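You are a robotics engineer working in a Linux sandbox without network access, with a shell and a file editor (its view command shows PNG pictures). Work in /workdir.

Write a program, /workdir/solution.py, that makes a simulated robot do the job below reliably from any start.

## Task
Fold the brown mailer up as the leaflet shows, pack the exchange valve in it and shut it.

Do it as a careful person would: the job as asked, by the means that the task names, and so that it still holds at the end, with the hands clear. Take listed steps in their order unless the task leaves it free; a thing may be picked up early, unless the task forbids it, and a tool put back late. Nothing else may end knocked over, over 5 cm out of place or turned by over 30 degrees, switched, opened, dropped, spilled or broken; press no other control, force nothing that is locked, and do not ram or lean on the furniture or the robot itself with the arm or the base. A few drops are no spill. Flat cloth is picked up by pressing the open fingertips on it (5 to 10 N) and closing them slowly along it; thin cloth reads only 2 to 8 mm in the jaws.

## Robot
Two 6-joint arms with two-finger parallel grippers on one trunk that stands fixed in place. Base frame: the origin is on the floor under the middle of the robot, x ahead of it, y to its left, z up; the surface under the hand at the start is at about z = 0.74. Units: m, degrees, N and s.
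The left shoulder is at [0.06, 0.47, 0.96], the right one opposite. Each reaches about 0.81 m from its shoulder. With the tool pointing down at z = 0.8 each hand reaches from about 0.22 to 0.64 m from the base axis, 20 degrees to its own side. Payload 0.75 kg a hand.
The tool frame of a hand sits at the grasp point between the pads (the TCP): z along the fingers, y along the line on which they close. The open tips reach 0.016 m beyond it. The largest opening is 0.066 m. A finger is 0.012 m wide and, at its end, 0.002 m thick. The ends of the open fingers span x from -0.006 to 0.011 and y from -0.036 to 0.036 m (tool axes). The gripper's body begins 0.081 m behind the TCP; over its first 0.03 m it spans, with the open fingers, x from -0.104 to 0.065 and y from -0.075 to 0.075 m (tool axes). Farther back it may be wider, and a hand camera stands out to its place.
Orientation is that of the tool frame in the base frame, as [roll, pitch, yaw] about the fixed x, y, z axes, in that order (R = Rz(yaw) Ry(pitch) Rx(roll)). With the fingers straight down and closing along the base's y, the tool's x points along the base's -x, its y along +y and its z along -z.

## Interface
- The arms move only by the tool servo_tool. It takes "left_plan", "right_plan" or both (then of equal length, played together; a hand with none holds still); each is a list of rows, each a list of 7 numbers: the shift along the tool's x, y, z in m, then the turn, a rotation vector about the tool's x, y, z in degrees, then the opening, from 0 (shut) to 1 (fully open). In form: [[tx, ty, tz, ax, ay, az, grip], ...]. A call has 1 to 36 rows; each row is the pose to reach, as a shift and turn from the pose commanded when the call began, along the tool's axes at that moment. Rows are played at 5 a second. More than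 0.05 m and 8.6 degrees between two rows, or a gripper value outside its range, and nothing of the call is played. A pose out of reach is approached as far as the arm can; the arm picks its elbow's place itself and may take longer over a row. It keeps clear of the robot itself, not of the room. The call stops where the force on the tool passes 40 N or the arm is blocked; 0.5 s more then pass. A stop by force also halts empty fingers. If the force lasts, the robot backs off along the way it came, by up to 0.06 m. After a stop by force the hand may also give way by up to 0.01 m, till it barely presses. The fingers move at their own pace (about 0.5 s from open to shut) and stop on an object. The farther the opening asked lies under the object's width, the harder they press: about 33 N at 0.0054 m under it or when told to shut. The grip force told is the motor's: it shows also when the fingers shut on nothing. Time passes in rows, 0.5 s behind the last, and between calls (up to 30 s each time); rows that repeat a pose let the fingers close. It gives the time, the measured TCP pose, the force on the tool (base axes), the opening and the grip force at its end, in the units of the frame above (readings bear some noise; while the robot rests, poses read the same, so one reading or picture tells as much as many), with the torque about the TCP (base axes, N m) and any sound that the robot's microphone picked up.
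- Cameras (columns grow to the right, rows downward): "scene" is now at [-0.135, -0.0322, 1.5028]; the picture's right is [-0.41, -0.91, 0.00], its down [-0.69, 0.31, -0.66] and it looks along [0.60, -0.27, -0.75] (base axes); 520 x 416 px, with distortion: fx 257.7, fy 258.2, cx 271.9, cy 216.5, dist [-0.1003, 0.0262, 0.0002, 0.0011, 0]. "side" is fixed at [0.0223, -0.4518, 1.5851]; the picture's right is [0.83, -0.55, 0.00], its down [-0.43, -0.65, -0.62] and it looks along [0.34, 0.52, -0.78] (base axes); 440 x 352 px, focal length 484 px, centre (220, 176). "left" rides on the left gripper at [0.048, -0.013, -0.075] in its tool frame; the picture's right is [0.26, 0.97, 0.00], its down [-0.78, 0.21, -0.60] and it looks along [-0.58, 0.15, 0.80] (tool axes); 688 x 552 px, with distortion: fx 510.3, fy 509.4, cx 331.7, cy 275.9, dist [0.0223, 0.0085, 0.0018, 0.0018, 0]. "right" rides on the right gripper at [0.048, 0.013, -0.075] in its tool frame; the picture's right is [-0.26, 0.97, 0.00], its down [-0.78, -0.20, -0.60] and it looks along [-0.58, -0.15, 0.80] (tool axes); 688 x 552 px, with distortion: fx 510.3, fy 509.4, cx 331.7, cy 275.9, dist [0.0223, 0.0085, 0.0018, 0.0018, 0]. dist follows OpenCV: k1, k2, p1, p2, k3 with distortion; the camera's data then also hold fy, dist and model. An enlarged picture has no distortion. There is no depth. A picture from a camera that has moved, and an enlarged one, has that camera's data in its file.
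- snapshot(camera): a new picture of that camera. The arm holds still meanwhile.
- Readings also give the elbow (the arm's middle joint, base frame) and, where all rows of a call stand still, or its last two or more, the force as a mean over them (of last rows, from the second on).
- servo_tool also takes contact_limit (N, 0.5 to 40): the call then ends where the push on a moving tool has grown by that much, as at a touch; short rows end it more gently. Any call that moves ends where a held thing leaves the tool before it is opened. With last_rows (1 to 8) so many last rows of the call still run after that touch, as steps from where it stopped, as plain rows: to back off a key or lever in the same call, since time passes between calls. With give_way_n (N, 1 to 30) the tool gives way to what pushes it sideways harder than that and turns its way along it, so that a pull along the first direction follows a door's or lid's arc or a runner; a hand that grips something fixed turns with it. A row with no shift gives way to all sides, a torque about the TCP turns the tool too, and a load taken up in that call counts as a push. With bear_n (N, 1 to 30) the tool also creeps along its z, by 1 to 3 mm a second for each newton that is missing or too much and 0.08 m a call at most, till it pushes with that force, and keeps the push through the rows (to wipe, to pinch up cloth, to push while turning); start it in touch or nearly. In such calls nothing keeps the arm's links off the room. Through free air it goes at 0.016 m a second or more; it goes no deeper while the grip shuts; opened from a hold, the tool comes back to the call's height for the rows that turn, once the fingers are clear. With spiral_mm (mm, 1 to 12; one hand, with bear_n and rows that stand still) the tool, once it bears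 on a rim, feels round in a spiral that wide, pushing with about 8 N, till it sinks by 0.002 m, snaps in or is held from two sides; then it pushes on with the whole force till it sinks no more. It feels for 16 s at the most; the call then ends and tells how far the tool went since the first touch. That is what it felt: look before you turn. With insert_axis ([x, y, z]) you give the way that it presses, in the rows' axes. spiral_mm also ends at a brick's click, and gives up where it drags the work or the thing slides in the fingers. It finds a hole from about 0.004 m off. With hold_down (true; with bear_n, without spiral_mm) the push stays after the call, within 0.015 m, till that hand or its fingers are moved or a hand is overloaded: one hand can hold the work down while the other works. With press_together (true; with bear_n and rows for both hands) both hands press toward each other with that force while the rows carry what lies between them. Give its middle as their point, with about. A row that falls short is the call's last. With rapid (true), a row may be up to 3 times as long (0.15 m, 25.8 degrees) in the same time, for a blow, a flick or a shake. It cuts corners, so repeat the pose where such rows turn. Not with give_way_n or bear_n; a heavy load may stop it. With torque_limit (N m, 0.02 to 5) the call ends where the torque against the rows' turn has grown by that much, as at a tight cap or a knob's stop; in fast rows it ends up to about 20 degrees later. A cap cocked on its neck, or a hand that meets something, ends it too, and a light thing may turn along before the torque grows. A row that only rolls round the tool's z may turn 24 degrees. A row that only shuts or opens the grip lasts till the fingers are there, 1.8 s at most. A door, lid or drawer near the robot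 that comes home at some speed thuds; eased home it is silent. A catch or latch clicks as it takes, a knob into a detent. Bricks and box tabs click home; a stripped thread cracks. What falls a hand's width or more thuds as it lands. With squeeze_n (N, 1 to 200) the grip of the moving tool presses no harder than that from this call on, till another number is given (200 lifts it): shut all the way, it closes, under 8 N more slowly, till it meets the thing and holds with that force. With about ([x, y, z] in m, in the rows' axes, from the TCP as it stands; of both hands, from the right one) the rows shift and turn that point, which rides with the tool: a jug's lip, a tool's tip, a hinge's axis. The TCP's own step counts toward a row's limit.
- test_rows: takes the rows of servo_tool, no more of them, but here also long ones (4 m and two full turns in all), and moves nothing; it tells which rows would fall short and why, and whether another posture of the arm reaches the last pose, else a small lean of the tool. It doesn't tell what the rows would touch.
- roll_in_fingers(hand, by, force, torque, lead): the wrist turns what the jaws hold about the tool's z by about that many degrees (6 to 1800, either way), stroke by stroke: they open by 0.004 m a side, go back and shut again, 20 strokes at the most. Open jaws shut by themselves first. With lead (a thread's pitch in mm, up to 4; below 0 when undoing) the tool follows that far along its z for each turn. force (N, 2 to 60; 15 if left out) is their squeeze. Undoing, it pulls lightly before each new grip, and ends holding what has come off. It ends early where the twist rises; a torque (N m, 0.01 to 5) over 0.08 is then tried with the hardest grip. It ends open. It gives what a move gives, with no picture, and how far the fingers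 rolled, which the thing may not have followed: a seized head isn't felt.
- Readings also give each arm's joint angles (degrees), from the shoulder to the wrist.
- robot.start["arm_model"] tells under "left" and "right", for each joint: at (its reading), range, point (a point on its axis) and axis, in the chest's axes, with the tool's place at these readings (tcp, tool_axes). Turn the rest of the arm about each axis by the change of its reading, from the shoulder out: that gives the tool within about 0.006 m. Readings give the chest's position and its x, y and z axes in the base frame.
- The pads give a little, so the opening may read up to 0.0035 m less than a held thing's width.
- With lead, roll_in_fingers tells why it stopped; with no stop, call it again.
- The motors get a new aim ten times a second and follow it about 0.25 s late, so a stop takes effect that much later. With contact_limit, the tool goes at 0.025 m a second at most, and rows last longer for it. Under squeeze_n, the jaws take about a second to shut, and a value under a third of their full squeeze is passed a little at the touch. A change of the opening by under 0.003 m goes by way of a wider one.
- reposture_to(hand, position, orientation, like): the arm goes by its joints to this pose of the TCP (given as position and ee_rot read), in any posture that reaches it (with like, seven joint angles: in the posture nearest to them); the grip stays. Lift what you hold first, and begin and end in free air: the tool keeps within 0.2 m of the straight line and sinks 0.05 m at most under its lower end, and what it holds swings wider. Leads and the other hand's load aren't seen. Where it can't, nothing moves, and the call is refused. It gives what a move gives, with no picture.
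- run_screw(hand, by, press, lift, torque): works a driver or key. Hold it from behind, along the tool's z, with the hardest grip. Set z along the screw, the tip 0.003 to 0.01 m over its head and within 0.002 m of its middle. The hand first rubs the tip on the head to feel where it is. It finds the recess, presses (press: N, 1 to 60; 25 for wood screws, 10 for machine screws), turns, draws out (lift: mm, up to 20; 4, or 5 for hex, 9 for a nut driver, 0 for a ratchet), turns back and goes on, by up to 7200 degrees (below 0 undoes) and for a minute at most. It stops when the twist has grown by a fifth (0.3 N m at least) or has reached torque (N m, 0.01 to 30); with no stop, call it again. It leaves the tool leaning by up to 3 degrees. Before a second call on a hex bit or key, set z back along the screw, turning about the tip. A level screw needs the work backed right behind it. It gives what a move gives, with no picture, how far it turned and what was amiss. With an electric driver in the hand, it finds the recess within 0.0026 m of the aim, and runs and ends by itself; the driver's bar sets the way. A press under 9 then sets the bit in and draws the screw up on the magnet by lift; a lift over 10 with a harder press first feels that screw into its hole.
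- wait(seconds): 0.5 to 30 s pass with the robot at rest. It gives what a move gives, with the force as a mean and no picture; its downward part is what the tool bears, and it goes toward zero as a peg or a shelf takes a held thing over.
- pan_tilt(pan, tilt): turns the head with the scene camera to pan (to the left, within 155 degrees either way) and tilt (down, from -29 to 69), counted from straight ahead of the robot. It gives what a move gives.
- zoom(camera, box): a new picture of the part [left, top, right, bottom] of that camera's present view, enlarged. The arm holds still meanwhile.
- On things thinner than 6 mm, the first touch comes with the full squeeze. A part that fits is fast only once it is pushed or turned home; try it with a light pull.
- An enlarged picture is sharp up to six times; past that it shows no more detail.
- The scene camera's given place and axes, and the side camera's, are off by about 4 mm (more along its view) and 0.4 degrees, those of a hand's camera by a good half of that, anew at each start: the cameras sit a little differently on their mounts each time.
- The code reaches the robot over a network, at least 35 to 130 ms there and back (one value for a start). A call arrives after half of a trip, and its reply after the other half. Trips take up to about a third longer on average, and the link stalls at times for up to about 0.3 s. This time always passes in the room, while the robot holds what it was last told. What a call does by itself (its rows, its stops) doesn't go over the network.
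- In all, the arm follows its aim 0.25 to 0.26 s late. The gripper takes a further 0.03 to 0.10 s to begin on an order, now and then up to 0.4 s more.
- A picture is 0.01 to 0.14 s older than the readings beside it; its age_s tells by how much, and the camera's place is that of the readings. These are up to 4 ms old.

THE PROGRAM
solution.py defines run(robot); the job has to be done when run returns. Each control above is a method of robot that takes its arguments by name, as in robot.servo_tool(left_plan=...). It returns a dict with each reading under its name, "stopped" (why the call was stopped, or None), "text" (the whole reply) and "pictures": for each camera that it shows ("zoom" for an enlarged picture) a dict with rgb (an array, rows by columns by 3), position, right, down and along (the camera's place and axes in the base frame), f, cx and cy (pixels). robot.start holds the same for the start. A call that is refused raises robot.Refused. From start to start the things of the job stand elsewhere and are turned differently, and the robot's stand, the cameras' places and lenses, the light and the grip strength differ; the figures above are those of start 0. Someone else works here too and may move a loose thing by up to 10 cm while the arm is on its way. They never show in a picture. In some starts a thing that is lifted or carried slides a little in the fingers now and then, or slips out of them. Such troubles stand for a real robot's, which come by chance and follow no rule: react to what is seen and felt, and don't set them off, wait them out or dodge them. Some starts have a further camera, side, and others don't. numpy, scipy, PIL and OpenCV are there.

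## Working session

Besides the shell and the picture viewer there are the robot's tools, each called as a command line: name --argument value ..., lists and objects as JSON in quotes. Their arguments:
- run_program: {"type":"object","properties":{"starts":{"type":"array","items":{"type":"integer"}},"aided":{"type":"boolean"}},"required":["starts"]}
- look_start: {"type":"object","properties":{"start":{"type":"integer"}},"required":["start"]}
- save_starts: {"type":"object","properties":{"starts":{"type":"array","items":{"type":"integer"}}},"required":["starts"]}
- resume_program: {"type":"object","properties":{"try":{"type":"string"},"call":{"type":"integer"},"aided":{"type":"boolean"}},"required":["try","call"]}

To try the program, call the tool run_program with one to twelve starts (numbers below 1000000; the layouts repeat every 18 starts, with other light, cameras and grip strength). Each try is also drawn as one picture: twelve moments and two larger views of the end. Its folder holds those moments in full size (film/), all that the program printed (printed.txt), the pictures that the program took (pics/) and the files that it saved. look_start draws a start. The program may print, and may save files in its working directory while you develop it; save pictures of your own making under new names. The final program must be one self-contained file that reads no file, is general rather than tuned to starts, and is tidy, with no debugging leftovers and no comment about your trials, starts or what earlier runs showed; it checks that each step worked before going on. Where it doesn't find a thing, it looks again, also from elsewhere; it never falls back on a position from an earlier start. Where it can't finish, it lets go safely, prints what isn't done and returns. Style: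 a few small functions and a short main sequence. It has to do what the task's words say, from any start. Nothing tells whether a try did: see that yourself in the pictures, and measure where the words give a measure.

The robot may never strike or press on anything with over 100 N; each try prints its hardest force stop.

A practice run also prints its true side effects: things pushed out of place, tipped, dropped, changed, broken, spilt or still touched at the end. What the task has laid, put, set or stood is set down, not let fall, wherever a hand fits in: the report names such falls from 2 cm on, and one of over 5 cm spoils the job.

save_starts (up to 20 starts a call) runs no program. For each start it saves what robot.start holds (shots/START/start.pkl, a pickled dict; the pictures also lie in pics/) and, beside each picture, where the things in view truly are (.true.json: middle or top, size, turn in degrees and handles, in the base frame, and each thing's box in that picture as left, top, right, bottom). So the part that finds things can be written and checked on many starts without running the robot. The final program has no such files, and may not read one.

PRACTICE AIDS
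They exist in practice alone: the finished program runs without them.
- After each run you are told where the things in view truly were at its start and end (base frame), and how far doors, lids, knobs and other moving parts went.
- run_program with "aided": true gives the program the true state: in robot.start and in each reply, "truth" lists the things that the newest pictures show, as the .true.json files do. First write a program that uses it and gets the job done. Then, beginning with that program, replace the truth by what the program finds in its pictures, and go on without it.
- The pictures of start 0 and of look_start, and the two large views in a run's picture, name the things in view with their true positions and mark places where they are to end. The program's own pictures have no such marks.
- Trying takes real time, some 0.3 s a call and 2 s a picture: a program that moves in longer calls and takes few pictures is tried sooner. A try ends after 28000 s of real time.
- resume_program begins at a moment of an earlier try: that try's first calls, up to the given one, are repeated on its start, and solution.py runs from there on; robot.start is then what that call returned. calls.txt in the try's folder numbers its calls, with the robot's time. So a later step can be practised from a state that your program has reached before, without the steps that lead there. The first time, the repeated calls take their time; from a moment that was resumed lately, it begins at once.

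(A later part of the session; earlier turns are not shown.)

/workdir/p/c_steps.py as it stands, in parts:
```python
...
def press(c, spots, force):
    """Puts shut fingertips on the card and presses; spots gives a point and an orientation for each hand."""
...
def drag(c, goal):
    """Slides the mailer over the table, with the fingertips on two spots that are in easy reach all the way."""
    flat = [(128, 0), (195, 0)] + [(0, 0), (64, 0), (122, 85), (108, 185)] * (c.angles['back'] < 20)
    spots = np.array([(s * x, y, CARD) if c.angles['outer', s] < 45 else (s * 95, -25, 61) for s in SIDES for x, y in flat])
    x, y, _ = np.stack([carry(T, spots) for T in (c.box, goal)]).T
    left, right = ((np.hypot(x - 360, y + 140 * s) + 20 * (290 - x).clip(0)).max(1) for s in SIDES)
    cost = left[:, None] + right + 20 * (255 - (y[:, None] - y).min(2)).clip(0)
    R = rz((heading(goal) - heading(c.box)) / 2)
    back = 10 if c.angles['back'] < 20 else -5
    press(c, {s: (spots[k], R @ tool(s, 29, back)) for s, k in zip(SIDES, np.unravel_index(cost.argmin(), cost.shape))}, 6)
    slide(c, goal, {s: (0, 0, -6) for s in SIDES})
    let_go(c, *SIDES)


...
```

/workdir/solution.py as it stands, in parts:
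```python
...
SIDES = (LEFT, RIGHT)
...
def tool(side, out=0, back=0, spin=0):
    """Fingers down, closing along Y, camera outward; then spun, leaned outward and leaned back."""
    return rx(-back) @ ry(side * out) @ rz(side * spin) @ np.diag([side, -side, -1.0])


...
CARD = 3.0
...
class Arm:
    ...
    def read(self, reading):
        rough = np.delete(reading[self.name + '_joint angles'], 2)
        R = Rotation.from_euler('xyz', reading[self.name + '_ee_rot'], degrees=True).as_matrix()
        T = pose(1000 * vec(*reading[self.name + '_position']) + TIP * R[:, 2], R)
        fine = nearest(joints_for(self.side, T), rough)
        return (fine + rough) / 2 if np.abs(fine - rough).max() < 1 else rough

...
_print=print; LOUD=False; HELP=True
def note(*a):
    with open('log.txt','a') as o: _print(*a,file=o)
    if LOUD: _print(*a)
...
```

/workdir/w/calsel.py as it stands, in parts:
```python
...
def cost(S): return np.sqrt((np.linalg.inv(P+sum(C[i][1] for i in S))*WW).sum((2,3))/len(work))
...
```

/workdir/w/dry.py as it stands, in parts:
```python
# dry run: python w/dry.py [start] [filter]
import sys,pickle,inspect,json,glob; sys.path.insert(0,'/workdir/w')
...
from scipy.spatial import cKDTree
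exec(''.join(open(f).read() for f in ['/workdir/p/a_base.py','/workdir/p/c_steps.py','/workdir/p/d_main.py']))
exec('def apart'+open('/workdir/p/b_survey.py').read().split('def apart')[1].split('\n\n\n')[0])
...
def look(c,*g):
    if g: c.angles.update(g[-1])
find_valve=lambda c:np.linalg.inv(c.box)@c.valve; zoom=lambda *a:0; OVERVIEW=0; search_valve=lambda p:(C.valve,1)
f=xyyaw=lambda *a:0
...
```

run_program --starts '[1,3,7,8,10,13]' --aided true

```text
start 1: the program crashed; ended at 78 s after 60 calls; force stops 0; side effects: none; picture: runs/067_start1/film.png
truly, at the start (base frame, m): brown mailer middle [0.265, 0.113, 0.741], turned -101.0 degrees; exchange valve middle [0.387, -0.107, 0.763], turned -39.0 degrees; brown mailer inside top [0.269, 0.112, 0.743], turned -101.0 degrees; brown mailer left inner wall middle [0.303, 0.3, 0.741], turned to 0.0 degrees (shut 90.0, open 0.0); brown mailer left wall top middle [0.297, 0.269, 0.741], turned to 0.0 degrees (shut 90.0, open 0.0); brown mailer left back ear middle [0.374, 0.214, 0.741], turned to 0.0 degrees (shut 90.0, open 0.0); brown mailer left outer wall middle [0.29, 0.238, 0.741], turned to -0.0 degrees (shut 90.0, open 0.0); brown mailer left lid wing middle [0.459, 0.184, 0.741], turned to 0.0 degrees (shut 90.0, open 0.0); brown mailer left front ear middle [0.204, 0.248, 0.741], turned to -0.0 degrees (shut 90.0, open 0.0); brown mailer back wall middle [0.352, 0.095, 0.741], turned to -0.0 degrees (shut 90.0, open 0.0); brown mailer lid middle [0.436, 0.078, 0.741], turned to -0.0 degrees (shut 90.0, open 0.0); brown mailer right wall top middle [0.234, -0.044, 0.741], turned to 0.0 degrees (shut 90.0, open 0.0); brown mailer right back ear middle [0.326, -0.023, 0.741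], turned to 0.0 degrees (shut 90.0, open 0.0); brown mailer right inner wall middle [0.227, -0.075, 0.741], turned to 0.0 degrees (shut 90.0, open 0.0); brown mailer right outer wall middle [0.24, -0.012, 0.741], turned to -0.0 degrees (shut 90.0, open 0.0); brown mailer front wall middle [0.179, 0.13, 0.741], turned to 0.0 degrees (shut 90.0, open 0.0)
truly, at the end (base frame, m): brown mailer middle [0.265, 0.113, 0.741], turned -101.0 degrees; exchange valve middle [0.574, -0.293, 0.763], turned -91.0 degrees; brown mailer inside top [0.269, 0.112, 0.743], turned -101.0 degrees; brown mailer left inner wall middle [0.303, 0.3, 0.741], turned to 0.0 degrees (shut 90.0, open 0.0); brown mailer left wall top middle [0.297, 0.269, 0.741], turned to 0.0 degrees (shut 90.0, open 0.0); brown mailer left outer wall middle [0.29, 0.238, 0.741], turned to -0.0 degrees (shut 90.0, open 0.0); brown mailer left back ear middle [0.374, 0.214, 0.741], turned to 0.0 degrees (shut 90.0, open 0.0); brown mailer left front ear middle [0.204, 0.248, 0.741], turned to -0.0 degrees (shut 90.0, open 0.0); brown mailer left lid wing middle [0.459, 0.184, 0.741], turned to 0.0 degrees (shut 90.0, open 0.0); brown mailer back wall middle [0.352, 0.095, 0.741], turned to -0.0 degrees (shut 90.0, open 0.0); brown mailer front wall middle [0.179, 0.13, 0.741], turned to 0.0 degrees (shut 90.0, open 0.0); brown mailer lid middle [0.436, 0.078, 0.741], turned to -0.0 degrees (shut 90.0, open 0.0); brown mailer right inner wall middle [0.227, -0.075, 0.741], turned to 0.0 degrees (shut 90.0, open 0.0); brown mailer right back ear middle [0.326, -0.023, 0.741], turned to 0.0 degrees (shut 90.0, open 0.0); brown mailer right wall top middle [0.234, -0.044, 0.741], turned to 0.0 degrees (shut 90.0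, open 0.0); brown mailer right lid wing middle [0.416, -0.028, 0.741], turned to 0.0 degrees (shut 90.0, open 0.0)
truly, parts that move: brown mailer left inner wall turns from 90 (shut) to 0 (open) degrees: 0 at the start, 0 to 0 on the way, 0 at the end; brown mailer left wall top turns from 90 (shut) to 0 (open) degrees: 0 at the start, 0 to 0 on the way, 0 at the end; brown mailer left back ear turns from 90 (shut) to 0 (open) degrees: 0 at the start, 0 to 0 on the way, 0 at the end; brown mailer left outer wall turns from 90 (shut) to 0 (open) degrees: -0 at the start, -0 to -0 on the way, -0 at the end; brown mailer left lid wing turns from 90 (shut) to 0 (open) degrees: 0 at the start, 0 to 0 on the way, 0 at the end; brown mailer left front ear turns from 90 (shut) to 0 (open) degrees: -0 at the start, -0 to -0 on the way, -0 at the end; brown mailer back wall turns from 90 (shut) to 0 (open) degrees: -0 at the start, -0 to -0 on the way, -0 at the end; brown mailer lid turns from 90 (shut) to 0 (open) degrees: -0 at the start, -0 to -0 on the way, -0 at the end
Traceback (most recent call last):
  File "solution.py", line 1289, in run
    fold_walls(c)
    ~~~~~~~~~~^^^
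  File "solution.py", line 1251, in fold_walls
    fold(c, 'fold the back wall up', FLAT_STAGE, back, {'back': (72, 90), ('wing', LEFT): (-20, 2)})
    ~~~~^^^^^^^^^^^^^^^^^^^^^^^^^^^^^^^^^^^^^^^^^^^^^^^^^^^^^^^^^^^^^^^^^^^^^^^^^^^^^^^^^^^^^^^^^^^^
  File "solution.py", line 1229, in fold
    ensure(c, job, stage, step, done)
    ~~~~~~^^^^^^^^^^^^^^^^^^^^^^^^^^^
  File "solution.py", line 1213, in ensure
    centre(c, *stage)
    ~~~~~~^^^^^^^^^^^
  File "solution.py", line 1204, in centre
    drag(c, where)
    ~~~~^^^^^^^^^^
  File "solution.py", line 845, in drag
    flat = [(128, 0), (195, 0)] + [(0, 0), (64, 0), (122, 85), (108, 185)] * (c.angles['back'] < 20)
                                  ~~~~~~~~~~~~~~~~~~~~~~~~~~~~~~~~~~~~~~~~~^~~~~~~~~~~~~~~~~~~~~~~~~
TypeError: can't multiply sequence by non-int of type 'numpy.bool'

start 3: the program crashed; ended at 102 s after 71 calls; force stops 0; side effects: none; picture: runs/067_start3/film.png
truly, at the start (base frame, m): brown mailer middle [0.3, 0.086, 0.741], turned -120.0 degrees; exchange valve middle [0.3, -0.204, 0.763], turned -70.0 degrees; brown mailer inside top [0.304, 0.084, 0.743], turned -120.0 degrees; brown mailer right back ear middle [0.316, -0.062, 0.741], turned to 0.0 degrees (shut 90.0, open 0.0); brown mailer right lid wing middle [0.399, -0.095, 0.741], turned to 0.0 degrees (shut 90.0, open 0.0); brown mailer right inner wall middle [0.205, -0.08, 0.741], turned to 0.0 degrees (shut 90.0, open 0.0); brown mailer right wall top middle [0.221, -0.053, 0.741], turned to 0.0 degrees (shut 90.0, open 0.0); brown mailer right outer wall middle [0.237, -0.024, 0.741], turned to -0.0 degrees (shut 90.0, open 0.0); brown mailer lid middle [0.452, 0.0, 0.741], turned to -0.0 degrees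 (shut 90.0, open 0.0); brown mailer back wall middle [0.377, 0.043, 0.741], turned to -0.0 degrees (shut 90.0, open 0.0); brown mailer tuck flap middle [0.524, -0.041, 0.741], turned to -0.0 degrees (shut 90.0, open 0.0); brown mailer left front ear middle [0.285, 0.234, 0.741], turned to -0.0 degrees (shut 90.0, open 0.0); brown mailer left outer wall middle [0.363, 0.197, 0.741], turned to -0.0 degrees (shut 90.0, open 0.0); brown mailer left wall top middle [0.379, 0.225, 0.741], turned to 0.0 degrees (shut 90.0, open 0.0); brown mailer front wall middle [0.224, 0.13, 0.741], turned to 0.0 degrees (shut 90.0, open 0.0); brown mailer left inner wall middle [0.395, 0.253, 0.741], turned to 0.0 degrees (shut 90.0, open 0.0)
truly, at the end (base frame, m): brown mailer middle [0.3, 0.086, 0.741], turned -120.0 degrees; exchange valve middle [0.573, -0.291, 0.763], turned -91.0 degrees; brown mailer inside top [0.304, 0.084, 0.743], turned -120.0 degrees; brown mailer left inner wall middle [0.395, 0.253, 0.741], turned to 0.0 degrees (shut 90.0, open 0.0); brown mailer left wall top middle [0.379, 0.225, 0.741], turned to 0.0 degrees (shut 90.0, open 0.0); brown mailer left outer wall middle [0.363, 0.197, 0.741], turned to -0.0 degrees (shut 90.0, open 0.0); brown mailer left front ear middle [0.285, 0.234, 0.741], turned to -0.0 degrees (shut 90.0, open 0.0); brown mailer left back ear middle [0.435, 0.149, 0.741], turned to 0.0 degrees (shut 90.0, open 0.0); brown mailer right lid wing middle [0.399, -0.095, 0.741], turned to 0.0 degrees (shut 90.0, open 0.0); brown mailer right back ear middle [0.316, -0.062, 0.741], turned to 0.0 degrees (shut 90.0, open 0.0); brown mailer right inner wall middle [0.205, -0.08, 0.741], turned to 0.0 degrees (shut 90.0, open 0.0);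 brown mailer left lid wing middle [0.506, 0.094, 0.741], turned to 0.0 degrees (shut 90.0, open 0.0); brown mailer right wall top middle [0.221, -0.053, 0.741], turned to 0.0 degrees (shut 90.0, open 0.0); brown mailer right outer wall middle [0.237, -0.024, 0.741], turned to -0.0 degrees (shut 90.0, open 0.0); brown mailer front wall middle [0.224, 0.13, 0.741], turned to 0.0 degrees (shut 90.0, open 0.0); brown mailer back wall middle [0.377, 0.043, 0.741], turned to -0.0 degrees (shut 90.0, open 0.0)
truly, parts that move: brown mailer right back ear turns from 90 (shut) to 0 (open) degrees: 0 at the start, 0 to 0 on the way, 0 at the end; brown mailer right lid wing turns from 90 (shut) to 0 (open) degrees: 0 at the start, 0 to 0 on the way, 0 at the end; brown mailer right inner wall turns from 90 (shut) to 0 (open) degrees: 0 at the start, 0 to 0 on the way, 0 at the end; brown mailer right wall top turns from 90 (shut) to 0 (open) degrees: 0 at the start, 0 to 0 on the way, 0 at the end; brown mailer right outer wall turns from 90 (shut) to 0 (open) degrees: -0 at the start, -0 to -0 on the way, -0 at the end; brown mailer lid turns from 90 (shut) to 0 (open) degrees: -0 at the start, -0 to -0 on the way, -0 at the end; brown mailer back wall turns from 90 (shut) to 0 (open) degrees: -0 at the start, -0 to -0 on the way, -0 at the end; brown mailer tuck flap turns from 90 (shut) to 0 (open) degrees: -0 at the start, -0 to -0 on the way, -0 at the end
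set the valve aside: a hand has lost its hold
Traceback (most recent call last):
  File "solution.py", line 1289, in run
    fold_walls(c)
    ~~~~~~~~~~^^^
  File "solution.py", line 1251, in fold_walls
    fold(c, 'fold the back wall up', FLAT_STAGE, back, {'back': (72, 90), ('wing', LEFT): (-20, 2)})
    ~~~~^^^^^^^^^^^^^^^^^^^^^^^^^^^^^^^^^^^^^^^^^^^^^^^^^^^^^^^^^^^^^^^^^^^^^^^^^^^^^^^^^^^^^^^^^^^^
  File "solution.py", line 1229, in fold
    ensure(c, job, stage, step, done)
    ~~~~~~^^^^^^^^^^^^^^^^^^^^^^^^^^^
  File "solution.py", line 1213, in ensure
    centre(c, *stage)
    ~~~~~~^^^^^^^^^^^
  File "solution.py", line 1204, in centre
    drag(c, where)
    ~~~~^^^^^^^^^^
  File "solution.py", line 845, in drag
    flat = [(128, 0), (195, 0)] + [(0, 0), (64, 0), (122, 85), (108, 185)] * (c.angles['back'] < 20)
                                  ~~~~~~~~~~~~~~~~~~~~~~~~~~~~~~~~~~~~~~~~~^~~~~~~~~~~~~~~~~~~~~~~~~
TypeError: can't multiply sequence by non-int of type 'numpy.bool'

start 7: the program crashed; ended at 80 s after 60 calls; force stops 0; side effects: none; picture: runs/067_start7/film.png
truly, at the start (base frame, m): brown mailer middle [0.283, 0.228, 0.741], turned -122.0 degrees; exchange valve middle [0.423, -0.093, 0.763], turned 27.0 degrees; brown mailer inside top [0.287, 0.226, 0.743], turned -122.0 degrees; brown mailer right back ear middle [0.293, 0.079, 0.741], turned to 0.0 degrees (shut 90.0, open 0.0); brown mailer right lid wing middle [0.375, 0.043, 0.741], turned to 0.0 degrees (shut 90.0, open 0.0); brown mailer left front ear middle [0.274, 0.376, 0.741], turned to -0.0 degrees (shut 90.0, open 0.0); brown mailer left outer wall middle [0.351, 0.336, 0.741], turned to -0.0 degrees (shut 90.0, open 0.0); brown mailer left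 wall top middle [0.368, 0.363, 0.741], turned to 0.0 degrees (shut 90.0, open 0.0); brown mailer right inner wall middle [0.182, 0.065, 0.741], turned to 0.0 degrees (shut 90.0, open 0.0); brown mailer right wall top middle [0.198, 0.092, 0.741], turned to 0.0 degrees (shut 90.0, open 0.0); brown mailer left inner wall middle [0.385, 0.39, 0.741], turned to 0.0 degrees (shut 90.0, open 0.0); brown mailer right outer wall middle [0.216, 0.12, 0.741], turned to -0.0 degrees (shut 90.0, open 0.0); brown mailer front wall middle [0.209, 0.274, 0.741], turned to 0.0 degrees (shut 90.0, open 0.0); brown mailer left back ear middle [0.421, 0.284, 0.741], turned to 0.0 degrees (shut 90.0, open 0.0); brown mailer back wall middle [0.358, 0.181, 0.741], turned to -0.0 degrees (shut 90.0, open 0.0); brown mailer lid middle [0.431, 0.135, 0.741], turned to -0.0 degrees (shut 90.0, open 0.0)
truly, at the end (base frame, m): brown mailer middle [0.283, 0.228, 0.741], turned -122.0 degrees; exchange valve middle [0.581, -0.298, 0.763], turned 90.0 degrees; brown mailer inside top [0.287, 0.226, 0.743], turned -122.0 degrees; brown mailer left outer wall middle [0.351, 0.336, 0.741], turned to -0.0 degrees (shut 90.0, open 0.0); brown mailer left wall top middle [0.368, 0.363, 0.741], turned to 0.0 degrees (shut 90.0, open 0.0); brown mailer left back ear middle [0.421, 0.284, 0.741], turned to 0.0 degrees (shut 90.0, open 0.0); brown mailer left inner wall middle [0.385, 0.39, 0.741], turned to 0.0 degrees (shut 90.0, open 0.0); brown mailer left front ear middle [0.274, 0.376, 0.741], turned to -0.0 degrees (shut 90.0, open 0.0); brown mailer back wall middle [0.358, 0.181, 0.741], turned to -0.0 degrees (shut 90.0, open 0.0); brown mailer front wall middle [0.209, 0.274, 0.741], turned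 to 0.0 degrees (shut 90.0, open 0.0); brown mailer left lid wing middle [0.49, 0.227, 0.741], turned to 0.0 degrees (shut 90.0, open 0.0); brown mailer lid middle [0.431, 0.135, 0.741], turned to -0.0 degrees (shut 90.0, open 0.0); brown mailer right outer wall middle [0.216, 0.12, 0.741], turned to -0.0 degrees (shut 90.0, open 0.0); brown mailer right back ear middle [0.293, 0.079, 0.741], turned to 0.0 degrees (shut 90.0, open 0.0); brown mailer right wall top middle [0.198, 0.092, 0.741], turned to 0.0 degrees (shut 90.0, open 0.0); brown mailer right lid wing middle [0.375, 0.043, 0.741], turned to 0.0 degrees (shut 90.0, open 0.0)
truly, parts that move: brown mailer right back ear turns from 90 (shut) to 0 (open) degrees: 0 at the start, 0 to 0 on the way, 0 at the end; brown mailer right lid wing turns from 90 (shut) to 0 (open) degrees: 0 at the start, 0 to 0 on the way, 0 at the end; brown mailer left front ear turns from 90 (shut) to 0 (open) degrees: -0 at the start, -0 to -0 on the way, -0 at the end; brown mailer left outer wall turns from 90 (shut) to 0 (open) degrees: -0 at the start, -0 to -0 on the way, -0 at the end; brown mailer left wall top turns from 90 (shut) to 0 (open) degrees: 0 at the start, 0 to 0 on the way, 0 at the end; brown mailer right inner wall turns from 90 (shut) to 0 (open) degrees: 0 at the start, 0 to 0 on the way, 0 at the end; brown mailer right wall top turns from 90 (shut) to 0 (open) degrees: 0 at the start, 0 to 0 on the way, 0 at the end; brown mailer left inner wall turns from 90 (shut) to 0 (open) degrees: 0 at the start, 0 to 0 on the way, 0 at the end
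Traceback (most recent call last):
  File "solution.py", line 1289, in run
    fold_walls(c)
    ~~~~~~~~~~^^^
  File "solution.py", line 1251, in fold_walls
    fold(c, 'fold the back wall up', FLAT_STAGE, back, {'back': (72, 90), ('wing', LEFT): (-20, 2)})
    ~~~~^^^^^^^^^^^^^^^^^^^^^^^^^^^^^^^^^^^^^^^^^^^^^^^^^^^^^^^^^^^^^^^^^^^^^^^^^^^^^^^^^^^^^^^^^^^^
  File "solution.py", line 1229, in fold
    ensure(c, job, stage, step, done)
    ~~~~~~^^^^^^^^^^^^^^^^^^^^^^^^^^^
  File "solution.py", line 1213, in ensure
    centre(c, *stage)
    ~~~~~~^^^^^^^^^^^
  File "solution.py", line 1204, in centre
    drag(c, where)
    ~~~~^^^^^^^^^^
  File "solution.py", line 845, in drag
    flat = [(128, 0), (195, 0)] + [(0, 0), (64, 0), (122, 85), (108, 185)] * (c.angles['back'] < 20)
                                  ~~~~~~~~~~~~~~~~~~~~~~~~~~~~~~~~~~~~~~~~~^~~~~~~~~~~~~~~~~~~~~~~~~
TypeError: can't multiply sequence by non-int of type 'numpy.bool'

start 8: the program crashed; ended at 82 s after 60 calls; force stops 0; side effects: none; picture: runs/067_start8/film.png
truly, at the start (base frame, m): brown mailer middle [0.372, 0.148, 0.741], turned -87.0 degrees; exchange valve middle [0.345, -0.143, 0.763], turned 45.0 degrees; brown mailer inside top [0.376, 0.149, 0.743], turned -87.0 degrees; brown mailer right inner wall middle [0.383, -0.043, 0.741], turned to 0.0 degrees (shut 90.0, open 0.0); brown mailer right wall top middle [0.381, -0.011, 0.741], turned to 0.0 degrees (shut 90.0, open 0.0); brown mailer right outer wall middle [0.379, 0.021, 0.741], turned to -0.0 degrees (shut 90.0, open 0.0); brown mailer right front ear middle [0.293, 0.022, 0.741], turned to -0.0 degrees (shut 90.0, open 0.0); brown mailer left outer wall middle [0.364, 0.276, 0.741],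 turned to -0.0 degrees (shut 90.0, open 0.0); brown mailer left wall top middle [0.362, 0.308, 0.741], turned to 0.0 degrees (shut 90.0, open 0.0); brown mailer left front ear middle [0.278, 0.264, 0.741], turned to -0.0 degrees (shut 90.0, open 0.0); brown mailer left back ear middle [0.451, 0.274, 0.741], turned to 0.0 degrees (shut 90.0, open 0.0); brown mailer front wall middle [0.284, 0.143, 0.741], turned to 0.0 degrees (shut 90.0, open 0.0); brown mailer back wall middle [0.46, 0.154, 0.741], turned to -0.0 degrees (shut 90.0, open 0.0); brown mailer right back ear middle [0.466, 0.033, 0.741], turned to 0.0 degrees (shut 90.0, open 0.0); brown mailer left inner wall middle [0.36, 0.34, 0.741], turned to 0.0 degrees (shut 90.0, open 0.0); brown mailer left lid wing middle [0.541, 0.267, 0.741], turned to 0.0 degrees (shut 90.0, open 0.0)
truly, at the end (base frame, m): brown mailer middle [0.372, 0.148, 0.741], turned -87.0 degrees; exchange valve middle [0.577, -0.291, 0.763], turned 91.0 degrees; brown mailer inside top [0.376, 0.149, 0.743], turned -87.0 degrees; brown mailer left wall top middle [0.362, 0.308, 0.741], turned to 0.0 degrees (shut 90.0, open 0.0); brown mailer left outer wall middle [0.364, 0.276, 0.741], turned to -0.0 degrees (shut 90.0, open 0.0); brown mailer left inner wall middle [0.36, 0.34, 0.741], turned to 0.0 degrees (shut 90.0, open 0.0); brown mailer left front ear middle [0.278, 0.264, 0.741], turned to -0.0 degrees (shut 90.0, open 0.0); brown mailer left back ear middle [0.451, 0.274, 0.741], turned to 0.0 degrees (shut 90.0, open 0.0); brown mailer front wall middle [0.284, 0.143, 0.741], turned to 0.0 degrees (shut 90.0, open 0.0); brown mailer back wall middle [0.46, 0.154, 0.741], turned to -0.0 degrees (shut 90.0, open 0.0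); brown mailer left lid wing middle [0.541, 0.267, 0.741], turned to 0.0 degrees (shut 90.0, open 0.0); brown mailer lid middle [0.546, 0.159, 0.741], turned to -0.0 degrees (shut 90.0, open 0.0); brown mailer right inner wall middle [0.383, -0.043, 0.741], turned to 0.0 degrees (shut 90.0, open 0.0); brown mailer right outer wall middle [0.379, 0.021, 0.741], turned to -0.0 degrees (shut 90.0, open 0.0); brown mailer right front ear middle [0.293, 0.022, 0.741], turned to -0.0 degrees (shut 90.0, open 0.0); brown mailer right wall top middle [0.381, -0.011, 0.741], turned to 0.0 degrees (shut 90.0, open 0.0)
truly, parts that move: brown mailer right inner wall turns from 90 (shut) to 0 (open) degrees: 0 at the start, 0 to 0 on the way, 0 at the end; brown mailer right wall top turns from 90 (shut) to 0 (open) degrees: 0 at the start, 0 to 0 on the way, 0 at the end; brown mailer right outer wall turns from 90 (shut) to 0 (open) degrees: -0 at the start, -0 to -0 on the way, -0 at the end; brown mailer right front ear turns from 90 (shut) to 0 (open) degrees: -0 at the start, -0 to -0 on the way, -0 at the end; brown mailer left outer wall turns from 90 (shut) to 0 (open) degrees: -0 at the start, -0 to -0 on the way, -0 at the end; brown mailer left wall top turns from 90 (shut) to 0 (open) degrees: 0 at the start, 0 to 0 on the way, 0 at the end; brown mailer left front ear turns from 90 (shut) to 0 (open) degrees: -0 at the start, -0 to -0 on the way, -0 at the end; brown mailer left back ear turns from 90 (shut) to 0 (open) degrees: 0 at the start, 0 to 0 on the way, 0 at the end
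Traceback (most recent call last):
  File "solution.py", line 1289, in run
    fold_walls(c)
    ~~~~~~~~~~^^^
  File "solution.py", line 1251, in fold_walls
    fold(c, 'fold the back wall up', FLAT_STAGE, back, {'back': (72, 90), ('wing', LEFT): (-20, 2)})
    ~~~~^^^^^^^^^^^^^^^^^^^^^^^^^^^^^^^^^^^^^^^^^^^^^^^^^^^^^^^^^^^^^^^^^^^^^^^^^^^^^^^^^^^^^^^^^^^^
  File "solution.py", line 1229, in fold
    ensure(c, job, stage, step, done)
    ~~~~~~^^^^^^^^^^^^^^^^^^^^^^^^^^^
  File "solution.py", line 1213, in ensure
    centre(c, *stage)
    ~~~~~~^^^^^^^^^^^
  File "solution.py", line 1204, in centre
    drag(c, where)
    ~~~~^^^^^^^^^^
  File "solution.py", line 845, in drag
    flat = [(128, 0), (195, 0)] + [(0, 0), (64, 0), (122, 85), (108, 185)] * (c.angles['back'] < 20)
                                  ~~~~~~~~~~~~~~~~~~~~~~~~~~~~~~~~~~~~~~~~~^~~~~~~~~~~~~~~~~~~~~~~~~
TypeError: can't multiply sequence by non-int of type 'numpy.bool'

start 10: the program crashed; ended at 81 s after 60 calls; force stops 0; side effects: none; picture: runs/067_start10/film.png
truly, at the start (base frame, m): brown mailer middle [0.323, -0.024, 0.741], turned -101.0 degrees; exchange valve middle [0.445, -0.252, 0.763], turned 21.0 degrees; brown mailer inside top [0.327, -0.025, 0.743], turned -101.0 degrees; brown mailer left outer wall middle [0.348, 0.101, 0.741], turned to -0.0 degrees (shut 90.0, open 0.0); brown mailer left wall top middle [0.354, 0.132, 0.741], turned to 0.0 degrees (shut 90.0, open 0.0); brown mailer left front ear middle [0.262, 0.111, 0.741], turned to -0.0 degrees (shut 90.0, open 0.0); brown mailer left inner wall middle [0.361, 0.164, 0.741], turned to 0.0 degrees (shut 90.0, open 0.0); brown mailer left back ear middle [0.432, 0.077, 0.741], turned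 to 0.0 degrees (shut 90.0, open 0.0); brown mailer front wall middle [0.237, -0.007, 0.741], turned to 0.0 degrees (shut 90.0, open 0.0); brown mailer back wall middle [0.409, -0.042, 0.741], turned to -0.0 degrees (shut 90.0, open 0.0); brown mailer right inner wall middle [0.285, -0.212, 0.741], turned to 0.0 degrees (shut 90.0, open 0.0); brown mailer left lid wing middle [0.516, 0.047, 0.741], turned to 0.0 degrees (shut 90.0, open 0.0); brown mailer right lid wing middle [0.474, -0.165, 0.741], turned to 0.0 degrees (shut 90.0, open 0.0); brown mailer right back ear middle [0.384, -0.16, 0.741], turned to 0.0 degrees (shut 90.0, open 0.0); brown mailer right wall top middle [0.291, -0.181, 0.741], turned to 0.0 degrees (shut 90.0, open 0.0); brown mailer lid middle [0.494, -0.059, 0.741], turned to -0.0 degrees (shut 90.0, open 0.0)
truly, at the end (base frame, m): brown mailer middle [0.323, -0.024, 0.741], turned -101.0 degrees; exchange valve middle [0.572, -0.294, 0.763], turned 89.0 degrees; brown mailer inside top [0.327, -0.025, 0.743], turned -101.0 degrees; brown mailer right inner wall middle [0.285, -0.212, 0.741], turned to 0.0 degrees (shut 90.0, open 0.0); brown mailer right wall top middle [0.291, -0.181, 0.741], turned to 0.0 degrees (shut 90.0, open 0.0); brown mailer left inner wall middle [0.361, 0.164, 0.741], turned to 0.0 degrees (shut 90.0, open 0.0); brown mailer right back ear middle [0.384, -0.16, 0.741], turned to 0.0 degrees (shut 90.0, open 0.0); brown mailer right outer wall middle [0.298, -0.149, 0.741], turned to -0.0 degrees (shut 90.0, open 0.0); brown mailer left wall top middle [0.354, 0.132, 0.741], turned to 0.0 degrees (shut 90.0, open 0.0); brown mailer right lid wing middle [0.474, -0.165, 0.741], turned to 0.0 degrees (shut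 90.0, open 0.0); brown mailer left outer wall middle [0.348, 0.101, 0.741], turned to -0.0 degrees (shut 90.0, open 0.0); brown mailer left front ear middle [0.262, 0.111, 0.741], turned to -0.0 degrees (shut 90.0, open 0.0); brown mailer right front ear middle [0.214, -0.126, 0.741], turned to -0.0 degrees (shut 90.0, open 0.0); brown mailer left back ear middle [0.432, 0.077, 0.741], turned to 0.0 degrees (shut 90.0, open 0.0); brown mailer back wall middle [0.409, -0.042, 0.741], turned to -0.0 degrees (shut 90.0, open 0.0); brown mailer lid middle [0.494, -0.059, 0.741], turned to -0.0 degrees (shut 90.0, open 0.0)
truly, parts that move: brown mailer left outer wall turns from 90 (shut) to 0 (open) degrees: -0 at the start, -0 to -0 on the way, -0 at the end; brown mailer left wall top turns from 90 (shut) to 0 (open) degrees: 0 at the start, 0 to 0 on the way, 0 at the end; brown mailer left front ear turns from 90 (shut) to 0 (open) degrees: -0 at the start, -0 to -0 on the way, -0 at the end; brown mailer left inner wall turns from 90 (shut) to 0 (open) degrees: 0 at the start, 0 to 0 on the way, 0 at the end; brown mailer left back ear turns from 90 (shut) to 0 (open) degrees: 0 at the start, 0 to 0 on the way, 0 at the end; brown mailer front wall turns from 90 (shut) to 0 (open) degrees: 0 at the start, 0 to 0 on the way, 0 at the end; brown mailer back wall turns from 90 (shut) to 0 (open) degrees: -0 at the start, -0 to -0 on the way, -0 at the end; brown mailer right inner wall turns from 90 (shut) to 0 (open) degrees: 0 at the start, 0 to 0 on the way, 0 at the end
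Traceback (most recent call last):
  File "solution.py", line 1289, in run
    fold_walls(c)
    ~~~~~~~~~~^^^
  File "solution.py", line 1251, in fold_walls
    fold(c, 'fold the back wall up', FLAT_STAGE, back, {'back': (72, 90), ('wing', LEFT): (-20, 2)})
    ~~~~^^^^^^^^^^^^^^^^^^^^^^^^^^^^^^^^^^^^^^^^^^^^^^^^^^^^^^^^^^^^^^^^^^^^^^^^^^^^^^^^^^^^^^^^^^^^
  File "solution.py", line 1229, in fold
    ensure(c, job, stage, step, done)
    ~~~~~~^^^^^^^^^^^^^^^^^^^^^^^^^^^
  File "solution.py", line 1213, in ensure
    centre(c, *stage)
    ~~~~~~^^^^^^^^^^^
  File "solution.py", line 1204, in centre
    drag(c, where)
    ~~~~^^^^^^^^^^
  File "solution.py", line 845, in drag
    flat = [(128, 0), (195, 0)] + [(0, 0), (64, 0), (122, 85), (108, 185)] * (c.angles['back'] < 20)
                                  ~~~~~~~~~~~~~~~~~~~~~~~~~~~~~~~~~~~~~~~~~^~~~~~~~~~~~~~~~~~~~~~~~~
TypeError: can't multiply sequence by non-int of type 'numpy.bool'

start 13: the program crashed; ended at 80 s after 60 calls; force stops 0; side effects: none; picture: runs/067_start13/film.png
truly, at the start (base frame, m): brown mailer middle [0.303, 0.164, 0.741], turned -111.0 degrees; exchange valve middle [0.426, -0.125, 0.763], turned -109.0 degrees; brown mailer inside top [0.307, 0.162, 0.743], turned -111.0 degrees; brown mailer right back ear middle [0.34, 0.019, 0.741], turned to 0.0 degrees (shut 90.0, open 0.0); brown mailer right lid wing middle [0.428, -0.001, 0.741], turned to 0.0 degrees (shut 90.0, open 0.0); brown mailer right inner wall middle [0.234, -0.015, 0.741], turned to 0.0 degrees (shut 90.0, open 0.0); brown mailer right wall top middle [0.245, 0.015, 0.741], turned to 0.0 degrees (shut 90.0, open 0.0); brown mailer right outer wall middle [0.257, 0.045, 0.741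], turned to -0.0 degrees (shut 90.0, open 0.0); brown mailer back wall middle [0.385, 0.132, 0.741], turned to -0.0 degrees (shut 90.0, open 0.0); brown mailer lid middle [0.466, 0.1, 0.741], turned to -0.0 degrees (shut 90.0, open 0.0); brown mailer left wall top middle [0.361, 0.313, 0.741], turned to 0.0 degrees (shut 90.0, open 0.0); brown mailer left outer wall middle [0.35, 0.283, 0.741], turned to -0.0 degrees (shut 90.0, open 0.0); brown mailer left inner wall middle [0.373, 0.342, 0.741], turned to 0.0 degrees (shut 90.0, open 0.0); brown mailer left back ear middle [0.428, 0.245, 0.741], turned to 0.0 degrees (shut 90.0, open 0.0); brown mailer right front ear middle [0.179, 0.082, 0.741], turned to -0.0 degrees (shut 90.0, open 0.0); brown mailer left front ear middle [0.266, 0.308, 0.741], turned to -0.0 degrees (shut 90.0, open 0.0)
truly, at the end (base frame, m): brown mailer middle [0.303, 0.164, 0.741], turned -111.0 degrees; exchange valve middle [0.571, -0.295, 0.763], turned -90.0 degrees; brown mailer inside top [0.307, 0.162, 0.743], turned -111.0 degrees; brown mailer left outer wall middle [0.35, 0.283, 0.741], turned to -0.0 degrees (shut 90.0, open 0.0); brown mailer left wall top middle [0.361, 0.313, 0.741], turned to 0.0 degrees (shut 90.0, open 0.0); brown mailer left inner wall middle [0.373, 0.342, 0.741], turned to 0.0 degrees (shut 90.0, open 0.0); brown mailer left front ear middle [0.266, 0.308, 0.741], turned to -0.0 degrees (shut 90.0, open 0.0); brown mailer left back ear middle [0.428, 0.245, 0.741], turned to 0.0 degrees (shut 90.0, open 0.0); brown mailer front wall middle [0.221, 0.196, 0.741], turned to 0.0 degrees (shut 90.0, open 0.0); brown mailer back wall middle [0.385, 0.132, 0.741], turned to -0.0 degrees (shut 90.0,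 open 0.0); brown mailer left lid wing middle [0.506, 0.201, 0.741], turned to 0.0 degrees (shut 90.0, open 0.0); brown mailer lid middle [0.466, 0.1, 0.741], turned to -0.0 degrees (shut 90.0, open 0.0); brown mailer right outer wall middle [0.257, 0.045, 0.741], turned to -0.0 degrees (shut 90.0, open 0.0); brown mailer right front ear middle [0.179, 0.082, 0.741], turned to -0.0 degrees (shut 90.0, open 0.0); brown mailer right back ear middle [0.34, 0.019, 0.741], turned to 0.0 degrees (shut 90.0, open 0.0); brown mailer right wall top middle [0.245, 0.015, 0.741], turned to 0.0 degrees (shut 90.0, open 0.0)
truly, parts that move: brown mailer right back ear turns from 90 (shut) to 0 (open) degrees: 0 at the start, 0 to 0 on the way, 0 at the end; brown mailer right lid wing turns from 90 (shut) to 0 (open) degrees: 0 at the start, 0 to 0 on the way, 0 at the end; brown mailer right inner wall turns from 90 (shut) to 0 (open) degrees: 0 at the start, 0 to 0 on the way, 0 at the end; brown mailer right wall top turns from 90 (shut) to 0 (open) degrees: 0 at the start, 0 to 0 on the way, 0 at the end; brown mailer right outer wall turns from 90 (shut) to 0 (open) degrees: -0 at the start, -0 to -0 on the way, -0 at the end; brown mailer back wall turns from 90 (shut) to 0 (open) degrees: -0 at the start, -0 to -0 on the way, -0 at the end; brown mailer lid turns from 90 (shut) to 0 (open) degrees: -0 at the start, -0 to -0 on the way, -0 at the end; brown mailer left wall top turns from 90 (shut) to 0 (open) degrees: 0 at the start, 0 to 0 on the way, 0 at the end
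Traceback (most recent call last):
  File "solution.py", line 1289, in run
    fold_walls(c)
    ~~~~~~~~~~^^^
  File "solution.py", line 1251, in fold_walls
    fold(c, 'fold the back wall up', FLAT_STAGE, back, {'back': (72, 90), ('wing', LEFT): (-20, 2)})
    ~~~~^^^^^^^^^^^^^^^^^^^^^^^^^^^^^^^^^^^^^^^^^^^^^^^^^^^^^^^^^^^^^^^^^^^^^^^^^^^^^^^^^^^^^^^^^^^^
  File "solution.py", line 1229, in fold
    ensure(c, job, stage, step, done)
    ~~~~~~^^^^^^^^^^^^^^^^^^^^^^^^^^^
  File "solution.py", line 1213, in ensure
    centre(c, *stage)
    ~~~~~~^^^^^^^^^^^
  File "solution.py", line 1204, in centre
    drag(c, where)
    ~~~~^^^^^^^^^^
  File "solution.py", line 845, in drag
    flat = [(128, 0), (195, 0)] + [(0, 0), (64, 0), (122, 85), (108, 185)] * (c.angles['back'] < 20)
                                  ~~~~~~~~~~~~~~~~~~~~~~~~~~~~~~~~~~~~~~~~~^~~~~~~~~~~~~~~~~~~~~~~~~
TypeError: can't multiply sequence by non-int of type 'numpy.bool'
```

```bash
cd /workdir && python - <<'E'
s=open('p/c_steps.py').read()
def rep(a,b,n=1):
    global s
    assert s.count(a)==n,(a,s.count(a)); s=s.replace(a,b)
rep("""    flat = [(128, 0), (195, 0)] + [(0, 0), (64, 0), (122, 85), (108, 185)] * (c.angles['back'] < 20)
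    spots = np.array([(s * x, y, CARD) if c.angles['outer', s] < 45 else (s * 95, -25, 61) for s in SIDES for x, y in flat])
""","""    blank = c.angles['back'] < 20
    flat = ((128, 0), (195, 0), (0, 0), (64, 0), (122, 85), (108, 185))[:6 if blank else 2]
    spots = np.array([(s * x, y, CARD) if c.angles['outer', s] < 45 else (s * 95, -25, 61) for s in SIDES for x, y in flat])
""")
rep("""    back = 10 if c.angles['back'] < 20 else -5
    press(c, {s: (spots[k], R @ tool(s, 29, back)) for s, k in zip(SIDES, np.unravel_index(cost.argmin(), cost.shape))}, 6)
""","""    best = np.unravel_index(cost.argmin(), cost.shape)
    press(c, {s: (spots[k], R @ tool(s, 29, 10 if blank else -5)) for s, k in zip(SIDES, best)}, 6)
""")
open('p/c_steps.py','w').write(s)
s=open('w/dry.py').read()
rep("    if g: c.angles.update(g[-1])","    if g: c.angles.update(g[-1])\n    c.angles={k:np.float64(v) for k,v in c.angles.items()}")
open('w/dry.py','w').write(s)
E
cat > p/e4.py <<'E'


_run=run
def run(robot):
    import traceback
    try: _run(robot)
    except Exception: note(traceback.format_exc()); _print('crash, see log')
E
python w/dry.py 7 centre; ./mk p/e4.py; python -m pyflakes solution.py 2>/dev/null | grep -i undefined
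```

```text
centre fold the back wall  -1 N q1<32 q3 20..76 q4 25..93 q5 -125..-72 step 8 
centre fold the back wall  1 N q1<60 q3 9..36 q4 34..81 q5 -97..2 step 13 
centre pack the valve -1 N q1<29 q3 27..39 q4 28..57 q5 -94..-69 step 5 
centre pack the valve 1 N q1<29 q3 27..39 q4 28..57 q5 -94..-69 step 5 
```

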